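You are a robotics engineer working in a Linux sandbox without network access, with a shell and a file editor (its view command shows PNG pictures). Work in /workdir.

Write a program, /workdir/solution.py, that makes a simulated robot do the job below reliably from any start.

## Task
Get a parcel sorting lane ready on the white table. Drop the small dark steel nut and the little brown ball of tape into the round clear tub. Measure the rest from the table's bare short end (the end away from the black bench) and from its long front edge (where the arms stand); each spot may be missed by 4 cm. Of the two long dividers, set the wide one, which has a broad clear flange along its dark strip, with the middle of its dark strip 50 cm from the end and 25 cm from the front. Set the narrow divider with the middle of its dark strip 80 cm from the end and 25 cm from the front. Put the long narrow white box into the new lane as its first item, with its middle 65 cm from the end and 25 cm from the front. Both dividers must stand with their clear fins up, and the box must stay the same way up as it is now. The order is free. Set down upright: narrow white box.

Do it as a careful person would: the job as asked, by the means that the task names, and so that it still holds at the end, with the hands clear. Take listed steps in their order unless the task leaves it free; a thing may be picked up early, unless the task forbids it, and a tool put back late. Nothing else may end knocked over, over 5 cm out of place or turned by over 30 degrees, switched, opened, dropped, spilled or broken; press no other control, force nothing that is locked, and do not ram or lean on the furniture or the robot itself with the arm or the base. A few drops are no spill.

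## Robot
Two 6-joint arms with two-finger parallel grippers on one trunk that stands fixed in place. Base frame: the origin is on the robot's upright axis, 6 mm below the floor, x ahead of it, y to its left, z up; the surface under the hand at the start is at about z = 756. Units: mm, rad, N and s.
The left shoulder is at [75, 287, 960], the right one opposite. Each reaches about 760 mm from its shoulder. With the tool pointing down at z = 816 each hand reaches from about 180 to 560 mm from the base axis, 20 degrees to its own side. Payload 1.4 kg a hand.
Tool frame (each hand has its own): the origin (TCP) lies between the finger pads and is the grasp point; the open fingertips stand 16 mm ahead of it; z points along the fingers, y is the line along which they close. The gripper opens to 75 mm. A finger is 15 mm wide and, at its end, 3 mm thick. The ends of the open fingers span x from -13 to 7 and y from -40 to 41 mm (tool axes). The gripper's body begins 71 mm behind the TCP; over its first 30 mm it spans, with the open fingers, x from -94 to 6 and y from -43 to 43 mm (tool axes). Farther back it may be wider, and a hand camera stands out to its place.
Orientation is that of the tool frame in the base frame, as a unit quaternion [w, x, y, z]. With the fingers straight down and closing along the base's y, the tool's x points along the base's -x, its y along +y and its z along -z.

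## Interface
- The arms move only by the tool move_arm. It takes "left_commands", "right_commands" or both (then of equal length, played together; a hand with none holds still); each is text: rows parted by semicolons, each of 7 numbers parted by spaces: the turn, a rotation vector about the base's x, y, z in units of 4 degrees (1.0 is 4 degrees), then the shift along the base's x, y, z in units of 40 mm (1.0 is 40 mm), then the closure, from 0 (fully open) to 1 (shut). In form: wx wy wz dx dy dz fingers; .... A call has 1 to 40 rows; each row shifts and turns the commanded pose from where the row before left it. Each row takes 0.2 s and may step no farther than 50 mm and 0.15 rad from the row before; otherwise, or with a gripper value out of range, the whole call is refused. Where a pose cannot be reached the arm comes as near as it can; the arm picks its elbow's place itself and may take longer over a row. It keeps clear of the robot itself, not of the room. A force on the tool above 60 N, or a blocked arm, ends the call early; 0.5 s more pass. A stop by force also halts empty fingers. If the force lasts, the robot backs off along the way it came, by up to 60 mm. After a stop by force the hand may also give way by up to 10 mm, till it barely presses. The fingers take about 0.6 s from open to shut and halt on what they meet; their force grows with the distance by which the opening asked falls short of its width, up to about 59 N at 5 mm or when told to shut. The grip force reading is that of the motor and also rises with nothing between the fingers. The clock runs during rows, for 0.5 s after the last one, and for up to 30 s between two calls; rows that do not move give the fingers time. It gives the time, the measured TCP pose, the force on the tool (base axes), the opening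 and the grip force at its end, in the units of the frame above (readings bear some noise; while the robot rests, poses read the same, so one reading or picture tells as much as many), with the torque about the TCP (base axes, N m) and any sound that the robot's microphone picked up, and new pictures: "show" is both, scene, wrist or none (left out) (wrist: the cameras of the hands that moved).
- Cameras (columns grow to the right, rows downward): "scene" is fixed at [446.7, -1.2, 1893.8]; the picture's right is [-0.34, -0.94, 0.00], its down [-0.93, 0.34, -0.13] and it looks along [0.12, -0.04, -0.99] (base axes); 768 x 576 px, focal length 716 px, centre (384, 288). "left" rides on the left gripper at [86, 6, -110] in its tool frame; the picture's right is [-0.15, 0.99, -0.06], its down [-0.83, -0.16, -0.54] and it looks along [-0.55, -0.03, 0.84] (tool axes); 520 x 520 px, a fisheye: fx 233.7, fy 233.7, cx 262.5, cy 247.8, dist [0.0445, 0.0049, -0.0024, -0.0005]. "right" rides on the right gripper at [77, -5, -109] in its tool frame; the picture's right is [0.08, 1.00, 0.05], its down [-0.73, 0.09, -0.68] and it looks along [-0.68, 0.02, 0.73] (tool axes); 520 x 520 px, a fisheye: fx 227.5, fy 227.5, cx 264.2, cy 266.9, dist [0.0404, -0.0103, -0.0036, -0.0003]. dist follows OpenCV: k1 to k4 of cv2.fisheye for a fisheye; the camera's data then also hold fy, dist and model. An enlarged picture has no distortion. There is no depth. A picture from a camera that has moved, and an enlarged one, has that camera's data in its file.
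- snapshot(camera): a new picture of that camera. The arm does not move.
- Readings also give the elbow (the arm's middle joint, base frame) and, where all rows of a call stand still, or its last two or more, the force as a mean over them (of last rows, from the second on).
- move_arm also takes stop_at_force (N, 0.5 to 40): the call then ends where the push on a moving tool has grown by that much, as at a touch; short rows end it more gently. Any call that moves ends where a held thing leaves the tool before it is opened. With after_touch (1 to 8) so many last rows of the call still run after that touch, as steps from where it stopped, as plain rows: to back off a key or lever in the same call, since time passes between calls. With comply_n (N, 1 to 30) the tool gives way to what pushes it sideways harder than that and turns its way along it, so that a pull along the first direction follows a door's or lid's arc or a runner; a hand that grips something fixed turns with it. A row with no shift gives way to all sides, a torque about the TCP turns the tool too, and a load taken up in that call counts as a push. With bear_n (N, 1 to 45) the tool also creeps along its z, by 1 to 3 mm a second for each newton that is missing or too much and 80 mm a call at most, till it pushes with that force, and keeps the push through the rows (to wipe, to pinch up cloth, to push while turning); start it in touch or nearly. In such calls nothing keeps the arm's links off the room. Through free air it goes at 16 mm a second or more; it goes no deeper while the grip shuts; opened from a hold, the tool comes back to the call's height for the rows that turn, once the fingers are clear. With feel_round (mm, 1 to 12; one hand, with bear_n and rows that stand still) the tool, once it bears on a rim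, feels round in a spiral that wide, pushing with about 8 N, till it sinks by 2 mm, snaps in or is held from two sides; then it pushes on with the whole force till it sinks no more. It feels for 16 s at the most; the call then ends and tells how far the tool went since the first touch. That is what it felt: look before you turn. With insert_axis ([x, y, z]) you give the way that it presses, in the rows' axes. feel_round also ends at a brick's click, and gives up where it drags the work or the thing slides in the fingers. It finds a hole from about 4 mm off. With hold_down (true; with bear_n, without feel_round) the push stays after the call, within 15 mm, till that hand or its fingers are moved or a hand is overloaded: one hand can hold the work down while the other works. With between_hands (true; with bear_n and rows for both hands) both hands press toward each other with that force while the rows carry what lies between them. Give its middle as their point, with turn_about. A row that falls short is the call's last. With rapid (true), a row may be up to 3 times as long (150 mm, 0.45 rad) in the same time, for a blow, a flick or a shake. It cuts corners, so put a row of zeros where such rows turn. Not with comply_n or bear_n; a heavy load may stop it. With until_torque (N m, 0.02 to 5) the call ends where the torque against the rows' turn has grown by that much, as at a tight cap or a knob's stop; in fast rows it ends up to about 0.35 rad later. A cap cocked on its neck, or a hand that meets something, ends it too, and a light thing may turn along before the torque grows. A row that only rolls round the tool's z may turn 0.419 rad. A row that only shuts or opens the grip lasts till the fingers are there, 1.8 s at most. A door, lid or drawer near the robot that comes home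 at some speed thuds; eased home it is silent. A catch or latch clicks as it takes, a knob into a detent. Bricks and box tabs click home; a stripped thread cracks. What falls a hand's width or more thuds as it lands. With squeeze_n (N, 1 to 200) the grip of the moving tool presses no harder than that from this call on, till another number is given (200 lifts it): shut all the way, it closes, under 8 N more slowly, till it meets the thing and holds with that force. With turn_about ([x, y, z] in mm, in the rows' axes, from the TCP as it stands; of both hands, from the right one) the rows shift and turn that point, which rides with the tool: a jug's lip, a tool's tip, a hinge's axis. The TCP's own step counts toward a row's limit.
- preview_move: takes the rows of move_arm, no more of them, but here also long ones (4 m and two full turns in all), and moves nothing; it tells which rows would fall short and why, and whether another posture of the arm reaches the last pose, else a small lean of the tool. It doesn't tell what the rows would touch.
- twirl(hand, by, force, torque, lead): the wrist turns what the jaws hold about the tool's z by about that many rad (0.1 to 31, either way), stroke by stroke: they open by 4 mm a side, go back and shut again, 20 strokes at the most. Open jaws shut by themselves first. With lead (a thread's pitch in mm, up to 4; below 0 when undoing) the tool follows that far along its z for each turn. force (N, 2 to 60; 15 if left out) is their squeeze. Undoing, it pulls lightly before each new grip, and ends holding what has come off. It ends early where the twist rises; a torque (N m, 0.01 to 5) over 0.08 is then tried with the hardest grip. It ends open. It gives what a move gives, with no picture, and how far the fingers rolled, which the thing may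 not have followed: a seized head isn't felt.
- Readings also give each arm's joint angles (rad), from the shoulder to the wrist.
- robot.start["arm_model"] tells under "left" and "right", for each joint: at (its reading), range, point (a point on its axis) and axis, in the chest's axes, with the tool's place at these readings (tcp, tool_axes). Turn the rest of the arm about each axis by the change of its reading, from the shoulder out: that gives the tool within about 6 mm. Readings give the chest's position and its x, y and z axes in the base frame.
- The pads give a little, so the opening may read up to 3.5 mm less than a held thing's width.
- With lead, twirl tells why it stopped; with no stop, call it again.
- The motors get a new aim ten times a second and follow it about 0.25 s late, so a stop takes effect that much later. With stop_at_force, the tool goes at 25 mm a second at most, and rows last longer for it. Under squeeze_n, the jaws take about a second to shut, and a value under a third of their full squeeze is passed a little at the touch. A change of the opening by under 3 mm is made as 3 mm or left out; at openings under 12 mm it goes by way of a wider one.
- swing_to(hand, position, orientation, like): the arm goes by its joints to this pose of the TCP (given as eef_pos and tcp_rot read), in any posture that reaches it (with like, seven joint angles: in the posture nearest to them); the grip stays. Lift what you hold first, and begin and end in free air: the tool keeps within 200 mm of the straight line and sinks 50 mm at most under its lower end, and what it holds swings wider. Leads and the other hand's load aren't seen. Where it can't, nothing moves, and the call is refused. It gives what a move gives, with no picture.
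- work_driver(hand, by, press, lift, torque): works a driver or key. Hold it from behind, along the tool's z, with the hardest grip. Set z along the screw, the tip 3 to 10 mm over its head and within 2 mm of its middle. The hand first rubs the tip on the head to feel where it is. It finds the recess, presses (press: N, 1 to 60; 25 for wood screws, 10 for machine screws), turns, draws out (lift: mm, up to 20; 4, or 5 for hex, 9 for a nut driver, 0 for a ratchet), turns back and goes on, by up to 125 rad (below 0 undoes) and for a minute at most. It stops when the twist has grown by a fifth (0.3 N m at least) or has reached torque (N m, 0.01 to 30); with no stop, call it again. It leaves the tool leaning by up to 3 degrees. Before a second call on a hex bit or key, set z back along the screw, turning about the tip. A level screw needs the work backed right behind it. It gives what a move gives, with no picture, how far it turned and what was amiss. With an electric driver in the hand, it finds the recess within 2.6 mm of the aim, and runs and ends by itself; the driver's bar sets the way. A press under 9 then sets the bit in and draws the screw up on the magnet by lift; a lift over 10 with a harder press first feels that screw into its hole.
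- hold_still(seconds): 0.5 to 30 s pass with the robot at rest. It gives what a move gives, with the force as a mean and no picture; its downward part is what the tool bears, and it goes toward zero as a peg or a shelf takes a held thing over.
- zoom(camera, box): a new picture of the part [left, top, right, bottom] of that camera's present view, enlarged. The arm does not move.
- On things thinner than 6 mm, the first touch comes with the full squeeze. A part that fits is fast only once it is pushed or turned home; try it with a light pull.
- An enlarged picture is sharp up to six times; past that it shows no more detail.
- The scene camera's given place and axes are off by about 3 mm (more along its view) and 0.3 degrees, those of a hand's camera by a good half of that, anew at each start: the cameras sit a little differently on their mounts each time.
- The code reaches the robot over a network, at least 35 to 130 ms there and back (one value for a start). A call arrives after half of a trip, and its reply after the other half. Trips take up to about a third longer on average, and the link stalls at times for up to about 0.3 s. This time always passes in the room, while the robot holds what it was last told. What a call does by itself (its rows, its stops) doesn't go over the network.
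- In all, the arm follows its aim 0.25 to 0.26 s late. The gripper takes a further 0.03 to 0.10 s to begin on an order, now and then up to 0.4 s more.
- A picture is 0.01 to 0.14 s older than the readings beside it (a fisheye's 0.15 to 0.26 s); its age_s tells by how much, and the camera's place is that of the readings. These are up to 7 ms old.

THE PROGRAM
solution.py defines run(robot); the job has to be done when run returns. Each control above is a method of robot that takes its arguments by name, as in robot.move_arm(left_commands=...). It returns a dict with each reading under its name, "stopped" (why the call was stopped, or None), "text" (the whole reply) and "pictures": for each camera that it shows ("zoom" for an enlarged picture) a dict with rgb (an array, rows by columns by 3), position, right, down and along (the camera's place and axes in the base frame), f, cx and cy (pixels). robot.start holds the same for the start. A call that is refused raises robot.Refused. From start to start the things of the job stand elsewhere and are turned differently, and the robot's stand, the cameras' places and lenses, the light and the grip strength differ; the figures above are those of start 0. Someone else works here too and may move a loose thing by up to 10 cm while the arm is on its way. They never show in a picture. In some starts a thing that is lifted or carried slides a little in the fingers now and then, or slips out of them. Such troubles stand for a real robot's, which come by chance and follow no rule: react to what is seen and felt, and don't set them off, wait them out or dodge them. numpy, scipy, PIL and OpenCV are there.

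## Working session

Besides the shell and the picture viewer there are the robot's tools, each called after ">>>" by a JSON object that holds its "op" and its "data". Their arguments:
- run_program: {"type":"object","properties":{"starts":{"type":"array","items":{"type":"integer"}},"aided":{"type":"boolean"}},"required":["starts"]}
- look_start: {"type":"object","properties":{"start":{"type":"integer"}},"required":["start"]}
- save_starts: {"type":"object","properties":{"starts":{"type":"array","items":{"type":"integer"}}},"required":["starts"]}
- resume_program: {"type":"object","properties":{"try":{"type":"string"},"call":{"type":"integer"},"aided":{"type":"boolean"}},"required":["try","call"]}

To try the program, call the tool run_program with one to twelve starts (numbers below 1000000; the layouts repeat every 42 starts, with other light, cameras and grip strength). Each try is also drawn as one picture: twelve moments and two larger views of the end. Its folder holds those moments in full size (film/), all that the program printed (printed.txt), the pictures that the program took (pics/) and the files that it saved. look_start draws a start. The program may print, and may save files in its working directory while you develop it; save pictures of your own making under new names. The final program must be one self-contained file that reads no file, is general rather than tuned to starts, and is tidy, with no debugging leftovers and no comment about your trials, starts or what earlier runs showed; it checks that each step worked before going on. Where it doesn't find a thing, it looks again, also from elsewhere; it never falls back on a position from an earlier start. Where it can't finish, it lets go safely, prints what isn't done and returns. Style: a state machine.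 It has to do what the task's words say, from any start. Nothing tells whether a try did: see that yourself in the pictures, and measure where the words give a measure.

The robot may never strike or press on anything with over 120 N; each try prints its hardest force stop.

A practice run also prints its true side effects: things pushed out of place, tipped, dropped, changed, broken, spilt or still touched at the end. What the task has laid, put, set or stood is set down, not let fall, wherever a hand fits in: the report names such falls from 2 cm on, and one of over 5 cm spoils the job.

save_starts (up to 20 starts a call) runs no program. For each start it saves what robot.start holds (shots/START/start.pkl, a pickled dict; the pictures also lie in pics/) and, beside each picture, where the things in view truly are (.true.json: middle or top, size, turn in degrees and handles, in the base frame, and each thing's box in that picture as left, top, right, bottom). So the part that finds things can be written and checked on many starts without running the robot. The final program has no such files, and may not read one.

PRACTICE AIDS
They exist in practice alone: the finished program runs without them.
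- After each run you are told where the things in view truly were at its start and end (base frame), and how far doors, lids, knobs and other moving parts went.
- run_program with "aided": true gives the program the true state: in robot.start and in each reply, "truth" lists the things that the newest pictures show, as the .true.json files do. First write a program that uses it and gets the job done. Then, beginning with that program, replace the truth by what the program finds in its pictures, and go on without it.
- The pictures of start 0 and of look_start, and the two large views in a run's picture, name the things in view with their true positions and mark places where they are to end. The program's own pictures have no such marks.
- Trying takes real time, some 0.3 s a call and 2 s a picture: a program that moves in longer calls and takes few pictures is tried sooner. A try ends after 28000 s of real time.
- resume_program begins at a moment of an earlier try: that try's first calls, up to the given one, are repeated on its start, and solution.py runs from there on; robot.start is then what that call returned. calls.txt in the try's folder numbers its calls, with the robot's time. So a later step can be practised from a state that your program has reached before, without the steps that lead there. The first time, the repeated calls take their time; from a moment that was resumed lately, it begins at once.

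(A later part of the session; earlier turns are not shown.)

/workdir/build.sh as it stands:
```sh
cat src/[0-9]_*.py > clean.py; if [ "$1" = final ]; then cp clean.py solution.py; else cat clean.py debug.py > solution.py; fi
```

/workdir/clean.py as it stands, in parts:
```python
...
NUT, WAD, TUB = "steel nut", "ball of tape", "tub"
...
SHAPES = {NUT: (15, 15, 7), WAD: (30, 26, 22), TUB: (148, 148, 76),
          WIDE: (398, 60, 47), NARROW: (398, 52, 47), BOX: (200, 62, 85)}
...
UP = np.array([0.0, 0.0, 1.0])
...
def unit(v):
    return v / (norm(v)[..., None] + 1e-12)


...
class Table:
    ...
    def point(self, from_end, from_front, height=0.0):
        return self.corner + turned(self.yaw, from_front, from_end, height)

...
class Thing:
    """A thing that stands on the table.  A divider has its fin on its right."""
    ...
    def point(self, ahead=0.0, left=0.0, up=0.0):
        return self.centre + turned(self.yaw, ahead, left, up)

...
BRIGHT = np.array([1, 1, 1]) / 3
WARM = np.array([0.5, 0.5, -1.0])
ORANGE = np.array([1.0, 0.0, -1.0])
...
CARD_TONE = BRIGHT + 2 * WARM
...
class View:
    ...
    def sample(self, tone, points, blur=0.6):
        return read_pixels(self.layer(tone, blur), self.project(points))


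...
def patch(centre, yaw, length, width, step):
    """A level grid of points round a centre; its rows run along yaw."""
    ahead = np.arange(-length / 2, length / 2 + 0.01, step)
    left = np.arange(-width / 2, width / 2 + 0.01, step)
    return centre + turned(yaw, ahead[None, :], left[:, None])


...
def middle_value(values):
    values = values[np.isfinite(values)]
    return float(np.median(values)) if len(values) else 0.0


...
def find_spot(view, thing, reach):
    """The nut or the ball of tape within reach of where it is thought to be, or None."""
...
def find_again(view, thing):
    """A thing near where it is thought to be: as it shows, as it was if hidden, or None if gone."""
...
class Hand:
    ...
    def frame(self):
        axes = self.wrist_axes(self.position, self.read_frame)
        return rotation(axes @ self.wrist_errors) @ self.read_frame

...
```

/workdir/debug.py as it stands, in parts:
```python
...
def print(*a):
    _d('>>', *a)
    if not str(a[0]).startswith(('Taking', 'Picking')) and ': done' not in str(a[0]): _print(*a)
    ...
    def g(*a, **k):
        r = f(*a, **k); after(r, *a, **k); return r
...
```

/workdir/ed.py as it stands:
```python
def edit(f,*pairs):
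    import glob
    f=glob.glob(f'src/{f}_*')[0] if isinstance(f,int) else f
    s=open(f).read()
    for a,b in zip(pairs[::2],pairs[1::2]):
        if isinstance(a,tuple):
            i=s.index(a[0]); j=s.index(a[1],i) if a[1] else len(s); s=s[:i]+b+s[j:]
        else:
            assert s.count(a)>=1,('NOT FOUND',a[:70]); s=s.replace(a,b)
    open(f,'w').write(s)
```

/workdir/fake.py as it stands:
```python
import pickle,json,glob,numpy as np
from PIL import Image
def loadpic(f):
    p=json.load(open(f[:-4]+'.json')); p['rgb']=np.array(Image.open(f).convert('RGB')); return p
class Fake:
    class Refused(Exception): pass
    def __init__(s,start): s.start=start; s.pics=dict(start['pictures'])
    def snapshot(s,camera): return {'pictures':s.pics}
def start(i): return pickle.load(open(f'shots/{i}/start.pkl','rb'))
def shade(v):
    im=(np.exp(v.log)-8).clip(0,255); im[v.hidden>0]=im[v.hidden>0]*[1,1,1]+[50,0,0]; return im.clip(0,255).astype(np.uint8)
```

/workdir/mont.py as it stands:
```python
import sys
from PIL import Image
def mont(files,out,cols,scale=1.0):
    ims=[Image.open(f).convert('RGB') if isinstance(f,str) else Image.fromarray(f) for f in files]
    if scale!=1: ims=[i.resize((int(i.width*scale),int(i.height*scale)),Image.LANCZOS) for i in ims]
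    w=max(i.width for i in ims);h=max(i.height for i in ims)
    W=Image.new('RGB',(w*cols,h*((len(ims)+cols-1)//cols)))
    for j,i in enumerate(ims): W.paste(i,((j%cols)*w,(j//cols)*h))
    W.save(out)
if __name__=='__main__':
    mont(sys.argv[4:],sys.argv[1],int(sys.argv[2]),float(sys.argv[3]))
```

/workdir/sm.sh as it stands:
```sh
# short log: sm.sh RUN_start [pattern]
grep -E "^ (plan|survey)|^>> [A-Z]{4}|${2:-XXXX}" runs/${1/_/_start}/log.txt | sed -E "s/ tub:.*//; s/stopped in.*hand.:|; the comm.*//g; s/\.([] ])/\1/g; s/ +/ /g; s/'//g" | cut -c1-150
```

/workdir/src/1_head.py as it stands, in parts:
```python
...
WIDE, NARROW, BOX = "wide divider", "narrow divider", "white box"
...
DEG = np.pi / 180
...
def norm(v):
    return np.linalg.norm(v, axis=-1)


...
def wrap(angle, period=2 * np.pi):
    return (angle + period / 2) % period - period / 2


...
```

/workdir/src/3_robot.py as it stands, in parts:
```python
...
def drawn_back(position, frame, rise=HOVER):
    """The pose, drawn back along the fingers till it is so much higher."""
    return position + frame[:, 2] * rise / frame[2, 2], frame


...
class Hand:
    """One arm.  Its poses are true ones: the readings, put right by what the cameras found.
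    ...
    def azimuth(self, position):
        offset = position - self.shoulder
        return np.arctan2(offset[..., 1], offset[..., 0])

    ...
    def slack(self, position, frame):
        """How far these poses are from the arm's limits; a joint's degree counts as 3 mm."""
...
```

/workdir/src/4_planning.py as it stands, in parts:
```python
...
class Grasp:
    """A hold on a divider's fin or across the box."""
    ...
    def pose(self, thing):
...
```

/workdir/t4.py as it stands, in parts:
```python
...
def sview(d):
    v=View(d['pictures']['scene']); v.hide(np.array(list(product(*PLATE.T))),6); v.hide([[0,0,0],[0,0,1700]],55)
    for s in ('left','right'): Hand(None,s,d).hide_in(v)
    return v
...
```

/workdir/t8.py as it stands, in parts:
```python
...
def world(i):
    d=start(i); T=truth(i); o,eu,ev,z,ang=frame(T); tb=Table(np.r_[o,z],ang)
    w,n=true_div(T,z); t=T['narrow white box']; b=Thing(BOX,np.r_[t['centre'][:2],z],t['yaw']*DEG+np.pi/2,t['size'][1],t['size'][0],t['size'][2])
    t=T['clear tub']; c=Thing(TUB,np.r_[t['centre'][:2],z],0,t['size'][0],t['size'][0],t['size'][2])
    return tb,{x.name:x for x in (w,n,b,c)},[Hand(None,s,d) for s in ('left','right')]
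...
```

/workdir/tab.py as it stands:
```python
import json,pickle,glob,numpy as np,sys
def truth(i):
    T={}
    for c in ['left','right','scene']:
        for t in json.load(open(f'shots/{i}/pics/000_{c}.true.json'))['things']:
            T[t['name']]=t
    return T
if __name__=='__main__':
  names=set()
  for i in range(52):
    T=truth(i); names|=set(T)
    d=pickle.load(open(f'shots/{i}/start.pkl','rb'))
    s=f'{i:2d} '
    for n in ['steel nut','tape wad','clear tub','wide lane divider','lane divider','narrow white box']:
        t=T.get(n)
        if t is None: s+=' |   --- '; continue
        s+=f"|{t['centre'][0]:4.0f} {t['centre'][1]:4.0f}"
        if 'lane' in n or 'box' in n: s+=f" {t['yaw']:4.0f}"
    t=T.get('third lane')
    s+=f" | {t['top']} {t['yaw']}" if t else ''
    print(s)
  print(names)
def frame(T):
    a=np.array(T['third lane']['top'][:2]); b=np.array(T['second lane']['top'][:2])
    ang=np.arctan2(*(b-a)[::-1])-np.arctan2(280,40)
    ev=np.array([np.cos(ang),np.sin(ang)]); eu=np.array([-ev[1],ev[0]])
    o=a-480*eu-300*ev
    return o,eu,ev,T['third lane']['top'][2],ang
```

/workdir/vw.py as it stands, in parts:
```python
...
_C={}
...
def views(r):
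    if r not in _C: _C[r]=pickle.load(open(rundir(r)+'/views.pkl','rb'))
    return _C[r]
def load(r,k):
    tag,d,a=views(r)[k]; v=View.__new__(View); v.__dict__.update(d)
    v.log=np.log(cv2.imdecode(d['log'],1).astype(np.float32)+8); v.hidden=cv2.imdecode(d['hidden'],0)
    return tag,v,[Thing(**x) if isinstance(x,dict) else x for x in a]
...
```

```bash
cd /workdir && bash sm.sh 014_27 spot | head -40; ls runs/014_27 runs/014_29; cat runs/014_29/printed.txt
```

```text
 survey 50.2 wide [773 428]-4 narro[881 361]-0 white[1065 360]58 tub[334 355]-7 ball [602 425]-7 steel[552 375]-7
 spot steel nut [4 4 0] [v6]
 spot steel nut [-5 -2 0] [v7]
 spot steel nut [-1 -2 0] [v8]
 survey 101.9 wide [773 428]-4 narro[881 361]-0 white[1065 360]58 tub[334 355]-7 ball [602 425]-7
 spot ball of tape [17 10 0] [v10]
 spot ball of tape None [v11]
>> PINCH: the hands camera does not see the ball of tape
 survey 135.8 wide [773 428]-4 narro[881 361]-0 white[1065 360]58 tub[334 355]-7 ball [603 425]-7
 spot ball of tape [16 8 0] [v12]
 spot ball of tape None [v13]
>> PINCH: the hands camera does not see the ball of tape
 survey 167.4 wide [773 428]-4 narro[881 361]-0 white[1065 360]58 tub[334 355]-7 ball [603 425]-7
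 spot ball of tape [15 10 0] [v14]
 spot ball of tape None [v15]
>> PINCH: the hands camera does not see the ball of tape
 survey 200.0 wide [773 428]-4 narro[881 361]-0 white[1065 360]58 tub[334 355]-7 ball [603 425]-7
 spot ball of tape [18 8 0] [v16]
 spot ball of tape None [v17]
>> PINCH: the hands camera does not see the ball of tape
 survey 232.0 wide [773 428]-4 narro[881 361]-0 white[1065 360]58 tub[334 355]-7 ball [603 425]-7
 spot ball of tape [21 9 0] [v18]
 spot ball of tape None [v19]
>> PINCH: the hands camera does not see the ball of tape
 survey 264.9 wide [773 428]-4 narro[881 361]-0 white[1065 360]58 tub[334 355]-7 ball [603 425]-7
 spot ball of tape [17 8 0] [v20]
 spot ball of tape None [v21]
>> PINCH: the hands camera does not see the ball of tape
 survey 297.9 wide [773 428]-4 narro[881 361]-0 white[1065 360]58 tub[334 355]-7 ball [603 425]-7
 spot ball of tape [20 10 0] [v22]
 spot ball of tape None [v23]
>> PINCH: the hands camera does not see the ball of tape
 survey 330.8 wide [773 428]-4 narro[881 361]-0 white[1065 360]58 tub[334 355]-7 ball [603 425]-7
 spot ball of tape [18 11 0] [v24]
 spot ball of tape None [v25]
>> PINCH: the hands camera does not see the ball of tape
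 survey 364.0 wide [773 428]-4 narro[881 361]-0 white[1065 360]58 tub[334 355]-7 ball [603 425]-7
 spot ball of tape [18 9 0] [v26]
 spot ball of tape None [v27]
>> PINCH: the hands camera does not see the ball of tapels: cannot access 'runs/014_27': No such file or directory
ls: cannot access 'runs/014_29': No such file or directory
cat: runs/014_29/printed.txt: No such file or directory
```

```bash
cd /workdir && python vw.py 014_27:10,11,13,15,17,19 && cat runs/014_start29/printed.txt && grep -n "v10\]" -B6 -A22 runs/014_start27/log.txt | cut -c1-170
```

```text
white box: NOT DONE, 456 mm from its spot
wide [505. 256.]180 narro[795. 253.]-0 white[1057.  456.]31 tub[316. 483.]6 tub:['ball of tape', 'steel nut'] [1, 1, 1, 0, 1] cpu 40
54-   follow r 8 [  68.2 -534.9  962.4] err [ 0.7 -4.   6.7] [-0.8  0.1 -0. ] w 28.2 F [ 0.9 -3.5  1.3] 
55- survey 101.9 wide [773. 428.]-4 narro[881. 361.]-0 white[1065.  360.]58 tub[334. 355.]-7 ball [602. 425.]-7 tub:['steel nut']
56->> Taking the ball of tape with the right hand.
57-   follow r 8 [593.6 -62.9 942.4] err [-1.2  3.   3.9] [ 0.6  0.3 -0.1] w 60.3 F [-6.3 -2.8 -1.3] 
58-   follow r 1 [593.6 -62.9 820.7] err [0.7 2.5 6.6] [ 0.5 -0.2 -0.1] w 60.3 F [ 0.7 -0.2  2.5] 
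59-   follow r 1 [593.6 -62.9 820.7] err [-0.4  0.6 -0.3] [-0.1  0.  -0.1] w 60.3 F [0.  0.1 2. ] 
60:  spot ball of tape [17. 10.  0.] [v10]
61-   follow r 1 [635.8 -44.2 795.7] err [-0.9 -1.5 -5.7] [-0.4  0.4 -0. ] w 60.3 F [-7.3 -3.8 -0.6] 
62-   follow r 1 [635.8 -44.2 795.7] err [ 1.4 -0.7  1.6] [-0.1  0.2 -0.1] w 60.3 F [-7.6 -3.7  0.6] 
63-   follow r 1 [635.8 -44.2 773.7] err [-1.3 -0.8  3.5] [-0.3  0.4 -0. ] w 60.3 F [9.5 4.7 3.9] 
64-   follow r 1 [635.8 -44.2 765.7] err [-1.3 -0.5 10.7] [-0.4  0.2 -0. ] w 60.3 F [4.7 1.3 6. ] 
65-   nudge -5.0 [641.8 -42.  776.4] F [5.  2.3 6.3]
66-   nudge -5.0 [641.6 -42.3 775.9] F [-4.8 -1.9  6.8]
67-   nudge -5.0 [642.  -40.9 775.6] F [-4.3 -1.8  7.2]
68-   nudge -5.0 [642.1 -41.  775.1] F [-9.8 -4.9  9.3]
69-   nudge 19.700000000000045 [642.5 -41.3 776.9] F [6.2 3.3 3.7]
70-  spot ball of tape None [v11]
71->> PINCH: the hand's camera does not see the ball of tape
72-   fingers 60.0 -> 60.3 0.1 [642.5 -41.3 769. ]
73-   follow r 1 [619.5 -51.2 796.5] err [ -5.2  -3.  -26.3] [-0.6  1.8  0. ] w 60.3 F [ 7.4  3.4 -1. ] 
74-   follow r 1 [584.1 -66.5 839. ] err [-0.  -0.  -0.7] [-0.1  0.6  0.1] w 60.3 F [ 7.9  3.3 -1.4] 
75-   follow r 1 [601.1 -56.6 962.4] err [0.  0.  4.7] [ 0.2 -0.6  0. ] w 60.3 F [-2.1 -0.9 -2.5] 
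76-   follow r 8 [  68.2 -534.9  962.4] err [-0.1 -1.2  3.5] [-0.2 -0.1 -0.2] w 60.3 F [ 0.5 -2.6  0.7] 
77- survey 135.8 wide [773. 428.]-4 narro[881. 361.]-0 white[1065.  360.]58 tub[334. 355.]-7 ball [603. 425.]-7 tub:['steel nut']
78->> Taking the ball of tape with the right hand.
79-   follow r 8 [593.1 -62.3 942.4] err [-0.9  1.6  4.1] [ 0.5 -0.1 -0.1] w 60.3 F [-6.6 -2.9 -1.9] 
80-   follow r 1 [593.1 -62.3 820.7] err [0.8 1.3 2.3] [ 0.4 -0.3  0.1] w 60.3 F [-5.2 -2.5  3.4] 
81-  spot ball of tape [16.  8.  0.] [v12]
82-   follow r 1 [635.2 -43.5 795.7] err [-2.3 -0.2 -3.4] [0.  0.4 0.1] w 60.3 F [-11.   -5.4   2.1] 
```

View /workdir/view/a.png

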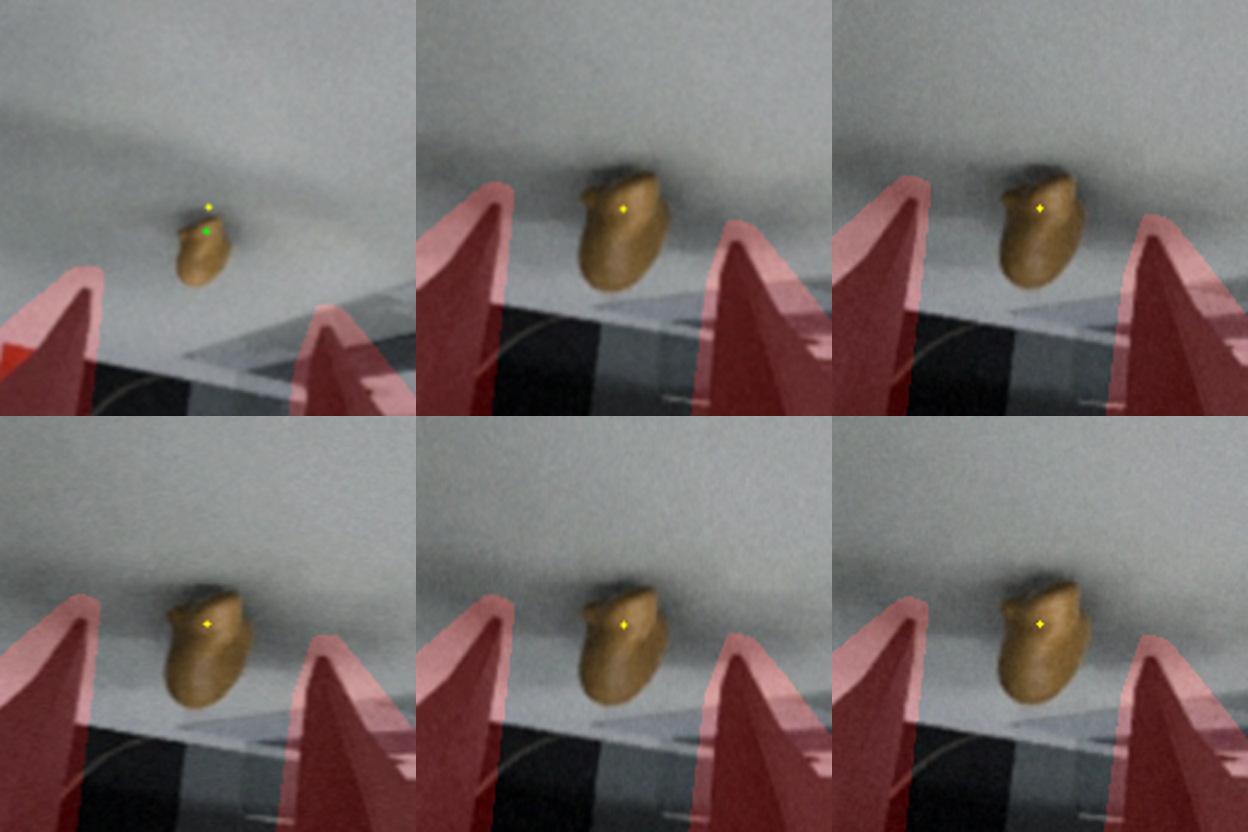

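```bash
cd /workdir && cat t4.py fake.py | head -120; grep -E "table|survey|calib" runs/014_start29/log.txt | cut -c1-200; ls t*.py; for f in t5 t6 t7 t8 t9 t10 t11 t14 t15; do echo "== $f"; head -c 400 $f.py; done
```

```text
import sys,time
from clean import *
from fake import *
from tab import truth,frame
np.set_printoptions(suppress=True,linewidth=200,precision=2)
def sview(d):
    v=View(d['pictures']['scene']); v.hide(np.array(list(product(*PLATE.T))),6); v.hide([[0,0,0],[0,0,1700]],55)
    for s in ('left','right'): Hand(None,s,d).hide_in(v)
    return v
def true_div(T,z):
    out=[]
    for nm,n,w,W in [(WIDE,'wide lane divider',60,116),(NARROW,'lane divider',52,61)]:
        t=T[n]; a=t['yaw']*DEG; out.append(Thing(nm,np.r_[t['centre'][:2],z]-turned(a,W/2-w/2),a+np.pi/2,*SHAPES[nm]))
    return out
if __name__=='__main__':
  for i in map(int,sys.argv[1:]):
    d=start(i); T=truth(i); o,eu,ev,z,ang=frame(T); v=sview(d); tb=find_long_edges(v,z)
    s=f'{i:2d} '+('NO FRONT' if tb is None else f'a{(tb.yaw-ang)/DEG:4.1f} v{tb.measure(np.r_[o+650*eu,z])[1]:3.0f}')
    for t in true_div(T,z):
        g=best_guesses(v,BRIGHT,lambda x:t.moved(*x).edges(),product(range(-12,13,3),repeat=2),1.0)[0]
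        x,f=fit_outline(v,t.moved(*g))
        s+=f' |{x.width:.0f} '+' '.join(f'{100*e:3.0f}' for y in (x,x.moved(0,0,turn=np.pi)) for e in fin_evidence(v,y))
    print(s,flush=True)
import pickle,json,glob,numpy as np
from PIL import Image
def loadpic(f):
    p=json.load(open(f[:-4]+'.json')); p['rgb']=np.array(Image.open(f).convert('RGB')); return p
class Fake:
    class Refused(Exception): pass
    def __init__(s,start): s.start=start; s.pics=dict(start['pictures'])
    def snapshot(s,camera): return {'pictures':s.pics}
def start(i): return pickle.load(open(f'shots/{i}/start.pkl','rb'))
def shade(v):
    im=(np.exp(v.log)-8).clip(0,255); im[v.hidden>0]=im[v.hidden>0]*[1,1,1]+[50,0,0]; return im.clip(0,255).astype(np.uint8)
  calib left [ -3.3  -1.1  -1.   -2.4 -10.4   1.2] (69, 73) [v0]
  calib left [-3.4 -1.  -0.9 -1.3 -7.   4.6] (91, 101) [v1]
  calib left [-3.5 -0.8 -0.9 -0.3 -3.2  2.6] (67, 80) [v2]
  calib right [-2.6 -4.1  2.8 -3.3 -1.5 -4.8] (66, 76) [v3]
  calib right [-2.7 -3.7  2.6 -0.7  1.7 -0.8] (59, 59) [v4]
  calib right [-3.3 -4.   3.  -2.6 -0.3  1.2] (75, 78) [v5]
 table [ 154.  -756.4  749.1] -5.73 703 True
 survey 50.2 wide [679. 346.]169 narro[881. 404.]-0 white[1057.  456.]31 tub[316. 483.]6 ball [394. 303.]6 steel[574. 409.]6 tub:[]
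 survey 99.8 wide [679. 346.]169 narro[881. 404.]-0 white[1057.  456.]31 tub[316. 483.]6 ball [393. 304.]6 tub:['steel nut']
 survey 136.9 wide [679. 346.]169 narro[881. 404.]-0 white[1057.  456.]31 tub[317. 483.]6 tub:['ball of tape', 'steel nut']
 survey 183.3 wide [505. 256.]180 narro[881. 404.]-0 white[1057.  456.]31 tub[317. 483.]6 tub:['ball of tape', 'steel nut']
 survey 240.2 wide [505. 256.]180 narro[795. 253.]-0 white[1057.  456.]31 tub[316. 483.]6 tub:['ball of tape', 'steel nut']
t1.py
t10.py
t11.py
t12.py
t13.py
t14.py
t15.py
t16.py
t17.py
t2.py
t3.py
t4.py
t5.py
t6.py
t7.py
t8.py
t9.py
tab.py
== t5
from t4 import *
from mont import mont
ims=[]
for i in map(int,sys.argv[1:]):
    d=start(i); T=truth(i); o,eu,ev,z,ang=frame(T); v=sview(d); tb=find_long_edges(v,z)
    im=shade(v).copy()
    for t,c in [(tb,(0,255,0)),(Table(np.r_[o,z],ang),(255,255,0))]:
        for p in v.project(t.point(np.arange(-1000,1500,40.),0)): cv2.circle(im,tuple(map(int,p)),1,c,-1)
    ims.append(im)
mont(ims,'view/a.== t6
from t4 import *
for i in map(int,sys.argv[1:]):
    d=start(i); T=truth(i); o,eu,ev,z,ang=frame(T); v=sview(d); t0=time.time(); tb=find_long_edges(v,z)
    print(f'{i}:'+('NO FRONT' if tb is None else f'{(tb.yaw-ang)/DEG:.1f}/{tb.measure(np.r_[o+650*eu,z])[1]:.0f}'),end='  ')
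print(time.time()-t0)
== t7
from t4 import *
from mont import mont
def ortho(v,P):
    px=v.project(P).astype(np.float32); rgb=(np.exp(v.log)-8); rgb[v.hidden>0]+=[30,0,0]
    im=cv2.remap(rgb,px,None,cv2.INTER_CUBIC); return (im*140/np.median(im)).clip(0,255).astype(np.uint8)
if __name__=='__main__':
  ims=[]
  for i in [36,39,11,44,38,13,9,45]:
    d=start(i); T=truth(i); o,eu,ev,z,ang=frame(T); v=sview(d); w,n=true_div(T,== t8
from t4 import *
from mont import mont
def world(i):
    d=start(i); T=truth(i); o,eu,ev,z,ang=frame(T); tb=Table(np.r_[o,z],ang)
    w,n=true_div(T,z); t=T['narrow white box']; b=Thing(BOX,np.r_[t['centre'][:2],z],t['yaw']*DEG+np.pi/2,t['size'][1],t['size'][0],t['size'][2])
    t=T['clear tub']; c=Thing(TUB,np.r_[t['centre'][:2],z],0,t['size'][0],t['size'][0],t['size'][2])
    return tb,{x.name:x== t9
from vw import *
ims=[]
for r in ['009_7','009_28','009_0','009_9','009_32','008_11']:
    k=[i for i,x in enumerate(views(r)) if x[0]=='close' and x[2][0]['name']==BOX][0]
    _,v,a=load(r,k); 
    x=cv2.GaussianBlur(v.log@WARM,(0,0),1.5); m=np.median(x[100:300,150:400])
    y=cv2.GaussianBlur(v.log@BRIGHT,(0,0),1.0); n=np.median(y[100:300,150:400])
    ims.append(np.dstack([np.hstack([(128+(x-m)== t10
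from vw import *
import clean,time
F=[]; f0=clean.fit_edges
def fe(*a,**k): F.append(f0(*a,**k)); return F[-1]
clean.fit_edges=fe
for r in sys.argv[2:]:
    for k,x in enumerate(views(r)):
        if x[0]=='close' and x[2][0]['name'].startswith(sys.argv[1]):
            _,v,a=load(r,k); F.clear(); t0=time.time(); o=find_close(v,a[0]); b=max(F,key=lambda f:f.matched.sum())
            print(r,k,b.v== t11
from vw import *
import clean,time
F=[]; f0=clean.fit_edges
def fe(*a,**k): F.append(f0(*a,**k)); return F[-1]
clean.fit_edges=fe
for nm in ['white','wide','narrow','tub']:
  for r in sys.argv[1:]:
    k=[k for k,x in enumerate(views(r)) if x[0]=='close' and x[2][0]['name'].startswith(nm)][0]
    _,v,a=load(r,k); s=''
    for d in [(0,0),(0,45),(0,-60),(60,60),(-70,-50),(70,0),(-70,0),(0,95)]:
   == t14
from vw import *
import clean,os
F=[]; f0=clean.fit_edges
def fe(*a,**k): F.append(f0(*a,**k)); return F[-1]
clean.fit_edges=fe
for r in sys.argv[1:]:
    s=''
    for k,x in enumerate(views(r)):
        if x[0]=='close' and x[2][0]['name']==TUB:
            _,v,a=load(r,k); F.clear(); o=find_close(v,a[0]); b=max(F,key=lambda f:f.matched.sum()); s+=f' {None if o is None else (o.centre-a[0].centre)== t15
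from vw import *
ims=[]
for r,k,sols in [('010_7',0,[([-2.1,4.2,-1.3],[-1.4,12,-.3]),([-1.3,-2.3,.6],[1.4,-10,9.7])]),('010_19',0,[([1.1,-3.9,-1.1],[-5.2,-4.5,11.3]),([1.8,-.5,-1.6],[-4.8,6.8,2.1])])]:
    _,v,(e,p,fr)=load(r,k); side='left'
    h=Hand(None,side,{'chest position':[0,0,960],side+'_eef_pos':p,side+'_tcp_rot':np.roll(Rotation.from_matrix(fr).as_quat(),1)})
    im=shade(v); im=(im*(13
```

```bash
cd /workdir && cat t8.py; cat > t18.py <<'EOF'
from t8 import *
tb,W=world(29); d=start(29); H=[Hand(None,s,d) for s in ('left','right')]
H[0].wrist_errors=np.array([-3.4,-1,-.9])*DEG
b=W[BOX]; print(b, H[0].azimuth(b.centre)/DEG, norm((b.centre-H[0].shoulder)[:2]))
for back in (20,40,55,70):
  for lean in (15,28,35,42,50):
    print(back,lean,[ (round(float(H[0].slack(*g.pose(b)))),round(float(H[0].slack(*drawn_back(*g.pose(b)))))) for g in [max((Grasp(H[0],t,back,lean*DEG,r*DEG) for t in (0,np.pi)),key=lambda g:H[0].slack(*g.pose(b))) for r in (0,-8,-15,-22,-30)]])
for i in range(52):
    tb,W=world(i); b=W[BOX]; print(i,round(norm((b.centre-H[0].shoulder)[:2])),round(wrap(b.yaw-H[0].azimuth(b.centre),np.pi)/DEG),end=' | ')
EOF
python t18.py
```

```text
from t4 import *
from mont import mont
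def world(i):
    d=start(i); T=truth(i); o,eu,ev,z,ang=frame(T); tb=Table(np.r_[o,z],ang)
    w,n=true_div(T,z); t=T['narrow white box']; b=Thing(BOX,np.r_[t['centre'][:2],z],t['yaw']*DEG+np.pi/2,t['size'][1],t['size'][0],t['size'][2])
    t=T['clear tub']; c=Thing(TUB,np.r_[t['centre'][:2],z],0,t['size'][0],t['size'][0],t['size'][2])
    return tb,{x.name:x for x in (w,n,b,c)},[Hand(None,s,d) for s in ('left','right')]
def draw(im,tb,t,col,th=1):
    P=t.point(*t.footprint()) if t.name!=TUB else t.edges()[0]
    m=tb.measure(P); cv2.polylines(im,[np.c_[(1300-m[:,0])/3,(700-m[:,1])/3].astype(np.int32)],True,col,th)
def dotp(im,tb,p,col):
    m=tb.measure(p); cv2.circle(im,(int((1300-m[0])/3),int((700-m[1])/3)),2,col,-1)
if __name__=='__main__':
  ims=[]
  for i in map(int,sys.argv[2:]):
    tb,W,H=world(i); im=np.full((280,400,3),255,np.uint8); s=f'{i:2d}'; t0=time.time()
    for t in [*W.values(),plate_obstacle(tb)]: draw(im,tb,t,(0,0,0),2)
    cv2.line(im,(0,233),(400,233),(0,0,0)); cv2.putText(im,str(i),(5,20),0,.6,(0,0,0))
    def go(n,spot,col,lift=LOW_LIFT,play=26):
        global s
        for k in range(3):
            ob=[t for t in W.values() if t.name!=n]+[plate_obstacle(tb)]
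            G=goals_for(tb,W[n],ob,spot,play)
            c=Planner(tb,H,W[n],ob,lift).plan(G,2) if G else None
            if c is None: s+=f' |{n[:2]} X'; return False
            g=c.grasp; W[n]=c.places[-1]; m=tb.measure(W[n].centre)
            s+=f' |{n[:2]} {g.hand.side[0]} b{g.back} l{g.lean/DEG:.0f}'+(f' r{g.roll/DEG:.0f}' if g.roll else '')+(f' {m.round()}' if norm(m-spot)>3 else '')
            for p in c.places[::2]+c.places[-1:]: draw(im,tb,p,col); dotp(im,tb,g.pose(p)[0],col)
            if norm(m-spot)<play+1 and abs(wrap(W[n].yaw-tb.yaw,np.pi))<.01: return True
    go(WIDE,SPOTS[WIDE],(255,150,150))
    if not go(BOX,SPOTS[BOX],(0,180,0)):
        go(NARROW,(800,400),(150,150,255)); go(BOX,SPOTS[BOX],(0,180,0)) or go(BOX,SPOTS[BOX],(200,200,0),HIGH_LIFT)
    go(NARROW,SPOTS[NARROW],(0,0,255))
    print(s,f'{time.time()-t0:.0f}s',flush=True); ims.append(im)
  mont(ims,f'view/{sys.argv[1]}.png',4)Traceback (most recent call last):
  File "/workdir/t18.py", line 2, in <module>
    tb,W=world(29); d=start(29); H=[Hand(None,s,d) for s in ('left','right')]
    ^^^^
ValueError: too many values to unpack (expected 2)
```

```bash
cd /workdir && sed -i 's/tb,W=world/tb,W,_=world/' t18.py && python t18.py
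```

```text
Thing(name='white box', centre=array([714., 249., 753.]), yaw=0.43633231299858233, length=203.0, width=58.0, height=87.0) -4.458995525145721 655.985518132832
20 15 [(-111, -111), (-94, -90), (-80, -72), (-66, -55), (-50, -35)]
20 28 [(-63, -53), (-46, -31), (-32, -12), (-18, 7), (-2, 29)]
20 35 [(-38, -20), (-21, 2), (-7, 21), (7, 41), (22, 64)]
20 42 [(-12, 13), (3, 35), (17, 55), (30, 74), (44, 98)]
20 50 [(15, 53), (30, 75), (42, 94), (54, 114), (67, 138)]
40 15 [(-94, -95), (-77, -73), (-62, -55), (-48, -37), (-32, -17)]
40 28 [(-47, -37), (-30, -15), (-15, 5), (0, 24), (16, 47)]
40 35 [(-22, -5), (-5, 18), (10, 38), (24, 58), (40, 81)]
40 42 [(3, 28), (20, 50), (33, 70), (47, 91), (62, 115)]
40 50 [(31, 67), (46, 89), (58, 109), (71, 130), (84, 154)]
55 15 [(-82, -83), (-64, -61), (-49, -42), (-34, -24), (-18, -3)]
55 28 [(-35, -26), (-17, -3), (-2, 17), (13, 37), (29, 60)]
55 35 [(-10, 6), (8, 29), (23, 50), (37, 70), (53, 94)]
55 42 [(15, 39), (32, 62), (46, 82), (60, 103), (75, 128)]
55 50 [(42, 77), (57, 100), (70, 120), (83, 141), (97, 145)]
70 15 [(-69, -71), (-51, -48), (-36, -29), (-21, -11), (-5, 10)]
70 28 [(-23, -14), (-5, 9), (11, 29), (26, 50), (43, 73)]
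70 35 [(2, 17), (20, 41), (35, 61), (50, 82), (66, 107)]
70 42 [(26, 49), (43, 73), (58, 94), (72, 115), (88, 140)]
70 50 [(54, 87), (69, 110), (82, 131), (95, 153), (109, 134)]
0 611 -2 | 1 452 86 | 2 424 17 | 3 583 -2 | 4 485 -73 | 5 490 37 | 6 591 -3 | 7 609 -83 | 8 394 -39 | 9 275 -39 | 10 632 -27 | 11 350 -28 | 12 581 -33 | 13 457 -36 | 14 494 60 | 15 402 -54 | 16 594 47 | 17 532 0 | 18 415 -45 | 19 534 81 | 20 585 -50 | 21 536 26 | 22 543 -12 | 23 397 27 | 24 516 41 | 25 515 23 | 26 563 -6 | 27 479 51 | 28 602 75 | 29 656 29 | 30 476 -66 | 31 546 -76 | 32 486 -5 | 33 301 3 | 34 365 -68 | 35 441 -4 | 36 299 -35 | 37 426 -27 | 38 497 4 | 39 469 45 | 40 513 -4 | 41 420 -74 | 42 611 -2 | 43 452 86 | 44 424 17 | 45 583 -2 | 46 485 -73 | 47 490 37 | 48 591 -3 | 49 609 -83 | 50 394 -39 | 51 275 -39 | 
```

```bash
cd /workdir && python - <<'EOF'
from t4 import *
T=truth(27); print(list(T))
for i in list(range(0,52,3)):
    T=truth(i); print(i,[ (T[k]['size']) for k in T if 'nut' in k or 'tape' in k and 'size' in T[k]],end=' ')
EOF
```

```text
['steel nut', 'clear tub', 'tape wad', 'wide lane divider', 'third lane', 'narrow white box', 'second lane edge', 'lane divider', 'second lane']
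0 [[14.0, 12.0, 6.0], [28.0, 24.0, 21.0]] 3 [[14.0, 12.0, 6.0], [28.0, 24.0, 23.0]] 6 [[32.0, 28.0, 21.0]] 9 [[15.0, 13.0, 7.0], [31.0, 27.0, 23.0]] 12 [[14.0, 12.0, 6.0], [28.0, 25.0, 21.0]] 15 [[16.0, 13.0, 6.0], [29.0, 25.0, 23.0]] 18 [[28.0, 24.0, 23.0]] 21 [[16.0, 14.0, 7.0], [30.0, 26.0, 22.0]] 24 [[16.0, 14.0, 7.0], [31.0, 27.0, 23.0]] 27 [[15.0, 13.0, 6.0], [28.0, 24.0, 23.0]] 30 [[16.0, 14.0, 7.0], [31.0, 27.0, 21.0]] 33 [[15.0, 13.0, 7.0], [32.0, 28.0, 21.0]] 36 [[14.0, 12.0, 7.0], [31.0, 27.0, 21.0]] 39 [[32.0, 28.0, 23.0]] 42 [[14.0, 12.0, 6.0], [28.0, 24.0, 21.0]] 45 [[14.0, 12.0, 6.0], [28.0, 24.0, 23.0]] 48 [[15.0, 13.0, 6.0], [32.0, 28.0, 21.0]] 51 [[15.0, 13.0, 7.0], [31.0, 27.0, 23.0]] 
```

```bash
cd /workdir && cp -r src src_014 && cp clean.py old014.py && python - <<'EOF'
from ed import edit
edit(2,('def find_spot(','def find_again('),'''def find_spot(view, thing, reach):
    """The nut or the ball of tape, as seen within reach of where it should be; or None."""
    middle = thing.point(up=thing.height / 2)
    across = unit(np.cross(middle - view.origin, UP))
    upward = unit(np.cross(across, middle - view.origin))
    offsets = np.arange(-reach - thing.length, reach + thing.length, 1.0)
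    points = middle + offsets[:, None] * across + offsets[:, None, None] * upward
    rays = points - view.origin
    places = view.origin + rays * (middle[2] - view.origin[2]) / np.minimum(rays[..., 2:], -1)
    places[..., 2] = thing.centre[2]
    orange, dark = (view.sample(tone, points, blur=1.0) for tone in (ORANGE, -BRIGHT))
    orange, dark = orange - middle_value(orange), dark - middle_value(dark)
    image = np.nan_to_num(orange if thing.name == WAD else dark * (orange < 0.25))
    # The tone of its body: that of a patch larger than the nut's hole.
    body = np.sort(image[norm(places - thing.centre) < reach + 5])[-60:][0]
    mask = image > max(0.25, body * (0.4 if thing.name == WAD else 0.63))
    mask = cv2.morphologyEx(mask.astype(np.uint8), cv2.MORPH_CLOSE, np.ones((5, 5), np.uint8))
    spots = []
    for outline in cv2.findContours(mask, cv2.RETR_EXTERNAL, cv2.CHAIN_APPROX_NONE)[0]:
        (column, row), sides, _ = cv2.minAreaRect(outline)
        narrow, long = np.sort(sides) / thing.length
        gap = cv2.distanceTransform(cv2.fillPoly(np.ones_like(mask), [outline], 0), cv2.DIST_L2, 3)
        contrast = middle_value(image[gap == 0]) - middle_value(image[abs(gap - 4) < 1])
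        offset = norm(points[round(row), round(column)] - middle)
        if 0.4 < narrow < 1.6 and long < 2.4 and offset < reach and contrast > SHADOW_CONTRAST:
            spots.append((offset, round(row), round(column)))
    return replace(thing, centre=places[min(spots)[1:]]) if spots else None


''',"TONES = {BOX: CARD_TONE, TUB: BRIGHT + WARM}\n","TONES = {BOX: CARD_TONE, TUB: BRIGHT + WARM}\nSHADOW_CONTRAST = 0.22      # a small thing's edge is sharper than this, a shadow's softer\n")
EOF
sh build.sh; cat > t19.py <<'EOF'
from vw import *
import old014,os
R=[os.path.basename(p).replace('_start','_') for p in sorted(glob.glob('runs/01[0234]_*')) if os.path.exists(p+'/views.pkl')]
for r in R:
    s=''
    for k,x in enumerate(views(r)):
        if x[0]=='spot':
            _,v,a=load(r,k); n=find_spot(v,*a); o=old014.find_spot(v,*a)
            e=np.degrees(np.arcsin(-unit(a[0].centre-v.origin)[2]))
            if n is None or o is None: s+=f' [{k} {a[0].name[0]} e{e:.0f} new {n is not None} old {o is not None}]'
            elif norm(n.centre-o.centre)>2.5: s+=f' [{k} {a[0].name[0]} e{e:.0f} {(n.centre-o.centre)[:2]}]'
    if s: print(r,s)
    _C.clear() if False else None
EOF
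sed -i '/_C.clear/d' t19.py; python t19.py
```

```text
010_1  [6 b e57 [ 0.8 -3.8]]
010_19  [7 s e33 [-2.6  1.2]] [12 b e52 [-1.9 -1.7]]
010_23  [3 s e25 [-2.8 -1. ]]
010_28  [7 b e52 [-3.8 -0.8]] [8 b e52 [-3.  -1.2]]
010_31  [5 s e56 new False old False]
010_7  [8 b e52 [-4.2  2.1]]
012_2  [7 s e67 new False old False] [12 b e58 [-3.2 -0. ]]
013_12  [10 b e46 [-0.9 -3.3]]
013_15  [7 s e58 new False old False] [8 s e58 new False old False]
013_6  [9 s e47 new False old False] [15 b e52 [-1.5 -2.7]]
013_8  [7 s e40 new True old False]
014_17  [10 b e56 [2.3 3. ]]
014_20  [9 b e51 [-2.8 -1.2]] [10 b e43 [-4.8 -3.2]]
014_21  [7 s e51 new False old False]
014_22  [7 s e55 new False old False]
014_24  [10 b e58 [1.4 2.7]]
014_26  [10 b e66 [-0.4 -4.9]]
014_27  [10 b e28 [-6.4 -3.3]] [11 b e17 new True old False] [12 b e28 [-2.4 -2. ]] [13 b e18 new True old False] [14 b e28 [-5.2 -2.5]] [15 b e18 new True old False] [17 b e18 new True old False] [18 b e27 [-3.9 -1.2]] [19 b e18 new True old False] [20 b e26 [-4.8 -2.7]] [21 b e18 new True old False] [22 b e27 [-3.7 -1.4]] [23 b e18 new True old False] [24 b e28 [-2.6 -1.7]] [25 b e18 new True old False] [26 b e28 [-4.2 -2.9]] [27 b e17 new True old False] [28 b e29 [-6.5 -3.5]] [29 b e18 new True old False]
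```

```bash
cd /workdir && python vw.py 013_8:7 014_21:7 014_22:7 013_15:7,8 014_27:11 && for r in 013_8 014_21 014_22 014_17; do bash sm.sh $r again | head -12; done
```

```text
 survey 48.7 wide [802 352]1 narro[869 352]-0 white[1031 277]149 tub[278 393]1 ball [422 398]1 steel[548 402]1
>> PINCH: the hands camera does not see the steel nut
 survey 77.1 wide [802 352]1 narro[869 352]-0 white[1031 277]148 tub[278 393]1 ball [423 399]1 steel[486 470]1
 survey 114.2 wide [802 352]1 narro[869 352]-0 white[1031 277]149 tub[278 393]1 ball [421 397]1
 survey 153.5 wide [802 352]1 narro[869 352]-0 white[1031 277]149 tub[277 393]1
 plan wide divider right turn 0 back 40 lean 28 roll 0 n 21 to [500 250] lift 22.0 22.0
 survey 202.3 wide [500 255]0 narro[870 352]-0 white[1031 277]149 tub[278 393]1
 plan white box left turn 3 back 0 lean 15 roll 0 n 40 to [650 250] lift 22.0 22.0
 again white box [ 4.6 17.6 0 ] [72/72] [v18]
 survey 268.9 wide [500 255]0 narro[869 352]-0 white[668 254]180 tub[278 393]1
 plan narrow divider left turn 0 back 0 lean 15 roll 0 n 8 to [800 250] lift 22.0 22.0
 survey 311.2 wide [500 255]0 narro[804 251]-1 white[668 254]180 tub[277 393]1
 survey 49.9 wide [809 393]1 narro[876 393]-0 white[1008 416]29 tub[281 405]3 ball [424 300]3 steel[506 362]3
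>> PINCH: the hands camera does not see the steel nut
 survey 76.8 wide [809 393]1 narro[876 393]-0 white[1008 416]29 tub[281 405]3 ball [425 298]3 steel[479 293]3
 survey 124.5 wide [809 393]1 narro[876 393]-0 white[1008 416]29 tub[281 405]3 ball [425 299]3
 survey 161.4 wide [809 393]1 narro[877 393]-0 white[1008 416]29 tub[281 405]3
 plan wide divider left turn 0 back 40 lean 15 roll 0 n 12 to [649 264.7] lift 22.0 22.0
 survey 209.0 wide [651 266]0 narro[877 393]-0 white[1008 416]29 tub[281 405]3
 plan wide divider right turn 0 back 0 lean 0 roll 0 n 11 to [500 250] lift 22.0 22.0
 survey 250.4 wide [501 246]-0 narro[877 393]-0 white[1008 416]29 tub[281 405]3
 plan white box left turn 0 back 0 lean 28 roll 0 n 45 to [650 250] lift 22.0 22.0
 again white box [6.9 2.8 0 ] [84/84] [v22]
 survey 320.7 wide [501 246]0 narro[877 393]-0 white[653 257]-1 tub[281 405]3
 survey 48.9 wide [781 345]-4 narro[880 389]-0 white[1036 427]173 tub[237 410]3 ball [422 220]3 steel[532 355]3
>> PINCH: the hands camera does not see the steel nut
 survey 75.3 wide [781 345]-4 narro[880 389]-0 white[1036 427]173 tub[237 410]3 ball [422 221]3 steel[528 434]3
 survey 110.3 wide [781 345]-4 narro[880 389]-0 white[1036 427]173 tub[237 410]3 ball [422 220]3
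 survey 146.4 wide [781 345]-4 narro[880 389]-0 white[1036 427]173 tub[237 410]3
 plan wide divider right turn 0 back 0 lean 28 roll 0 n 20 to [500 250] lift 22.0 22.0
 again wide divider [8.8 3.8 0 ] [63/63] [v16]
 survey 192.3 wide [504 259]0 narro[880 389]-0 white[1036 427]173 tub[237 410]3
 plan white box left turn 3 back 0 lean 28 roll 0 n 47 to [650 250] lift 22.0 22.0
 again white box [4.3 7.6 0 ] [83/83] [v19]
 survey 261.2 wide [504 259]0 narro[880 389]-0 white[658 254]-180 tub[237 410]3
 plan narrow divider left turn 0 back 0 lean 15 roll 0 n 11 to [800 250] lift 22.0 22.0
 survey 48.2 wide [758 190]-11 narro[885 179]-0 white[1008 353]175 tub[300 282]2 ball [384 108]2 steel[549 296]2
 survey 84.6 wide [758 190]-11 narro[885 179]-0 white[1008 353]175 tub[300 282]2 ball [385 107]2
 survey 121.5 wide [758 190]-11 narro[885 179]-0 white[1008 353]175 tub[300 282]2
 plan wide divider right turn 0 back 0 lean 0 roll 0 n 18 to [500 250] lift 22.0 22.0
 again wide divider [12.4 -3.1 0 ] [24/34] [v12]
 again wide divider [-9.3 1.4 0 ] [63/63] [v15]
 survey 167.2 wide [501 241]0 narro[885 179]-0 white[1008 353]175 tub[300 282]2
 plan narrow divider left turn 0 back 40 lean 28 roll 0 n 15 to [875 390] lift 22.0 22.0
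 survey 214.0 wide [501 241]0 narro[876 391]-0 white[1008 353]175 tub[300 282]2
 plan white box left turn 3 back 20 lean 28 roll -8 n 39 to [650 250] lift 22.0 22.0
 again white box [ 4.5 -10.7 0 ] [74/84] [v22]
 survey 284.9 wide [501 241]0 narro[876 391]-0 white[639 255]179 tub[300 282]2
```

View /workdir/view/a.png

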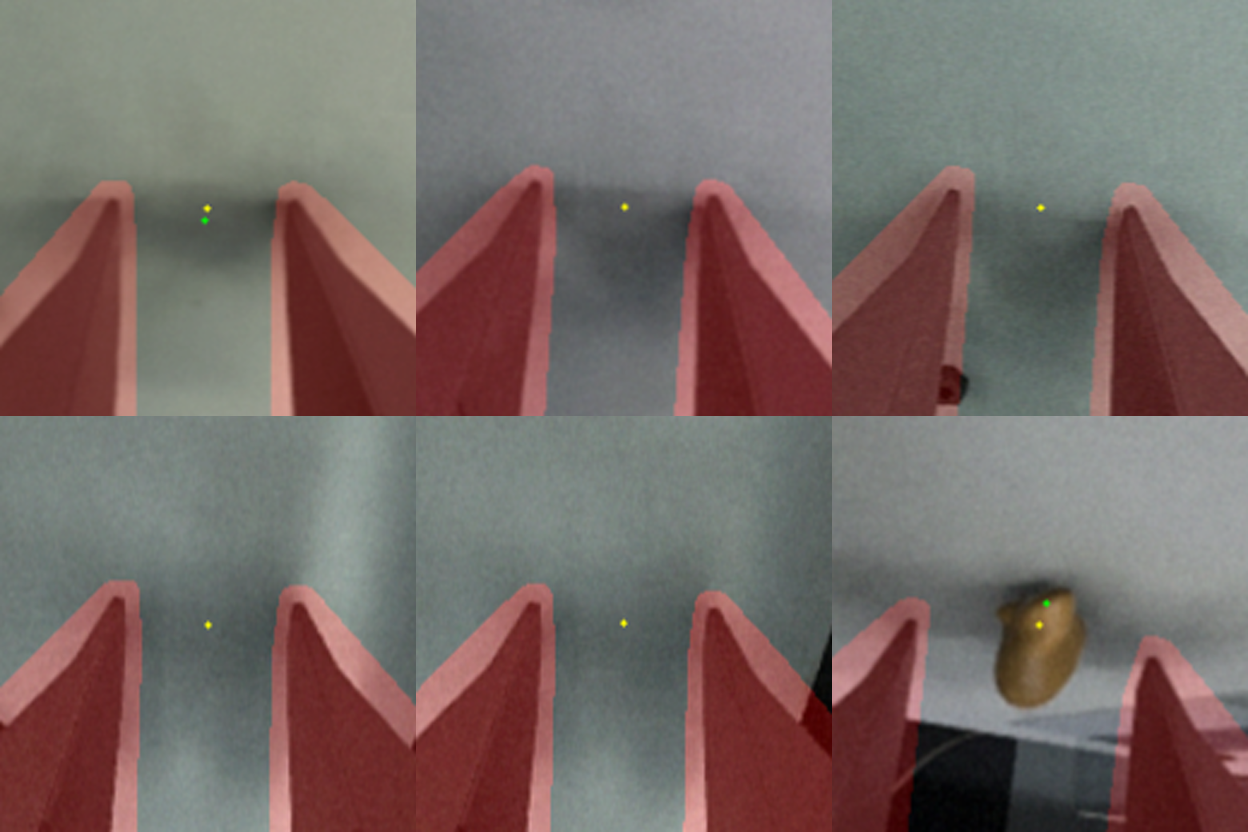

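```bash
cd /workdir && cat > t20.py <<'EOF'
from vw import *
import clean,os
from t4 import sview,start,truth,frame
R=[os.path.basename(p).replace('_start','_') for p in sorted(glob.glob('runs/01[0234]_*')) if os.path.exists(p+'/views.pkl')]
def lim(v,a):
    last=None
    for c in (0.1,.14,.18,.22,.26,.3,.35,.4,.5):
        clean.SHADOW_CONTRAST=c
        if clean.find_spot(v,*a) is None: break
        last=c
    return last
from collections import Counter
C={NUT:Counter(),WAD:Counter()}
for r in R:
    for k,x in enumerate(views(r)):
        if x[0]=='spot':
            _,v,a=load(r,k); l=lim(v,a); C[a[0].name][l]+=1
            if l is not None and l<.3: print(r,k,a[0].name,l)
print(C)
C={NUT:Counter(),WAD:Counter()}
for i in range(52):
    T=truth(i); v=sview(start(i)); z=frame(T)[3]
    for n,k in ((NUT,'steel nut'),(WAD,'tape wad')):
        if k in T:
            t=Thing(n,np.r_[T[k]['centre'][:2],z],0,*SHAPES[n])
            if not np.isnan(v.sample(BRIGHT,patch(t.centre,0.,40,40,5))).any(): C[n][lim(v,[t,15])]+=1
print(C)
EOF
python t20.py
```

```text
013_15 7 steel nut 0.1
013_8 7 steel nut 0.26
{'steel nut': Counter({0.5: 81, None: 6, 0.1: 1, 0.26: 1}), 'ball of tape': Counter({0.5: 83})}
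{'steel nut': Counter({0.5: 30, 0.4: 6}), 'ball of tape': Counter({0.5: 33, 0.4: 14})}
```

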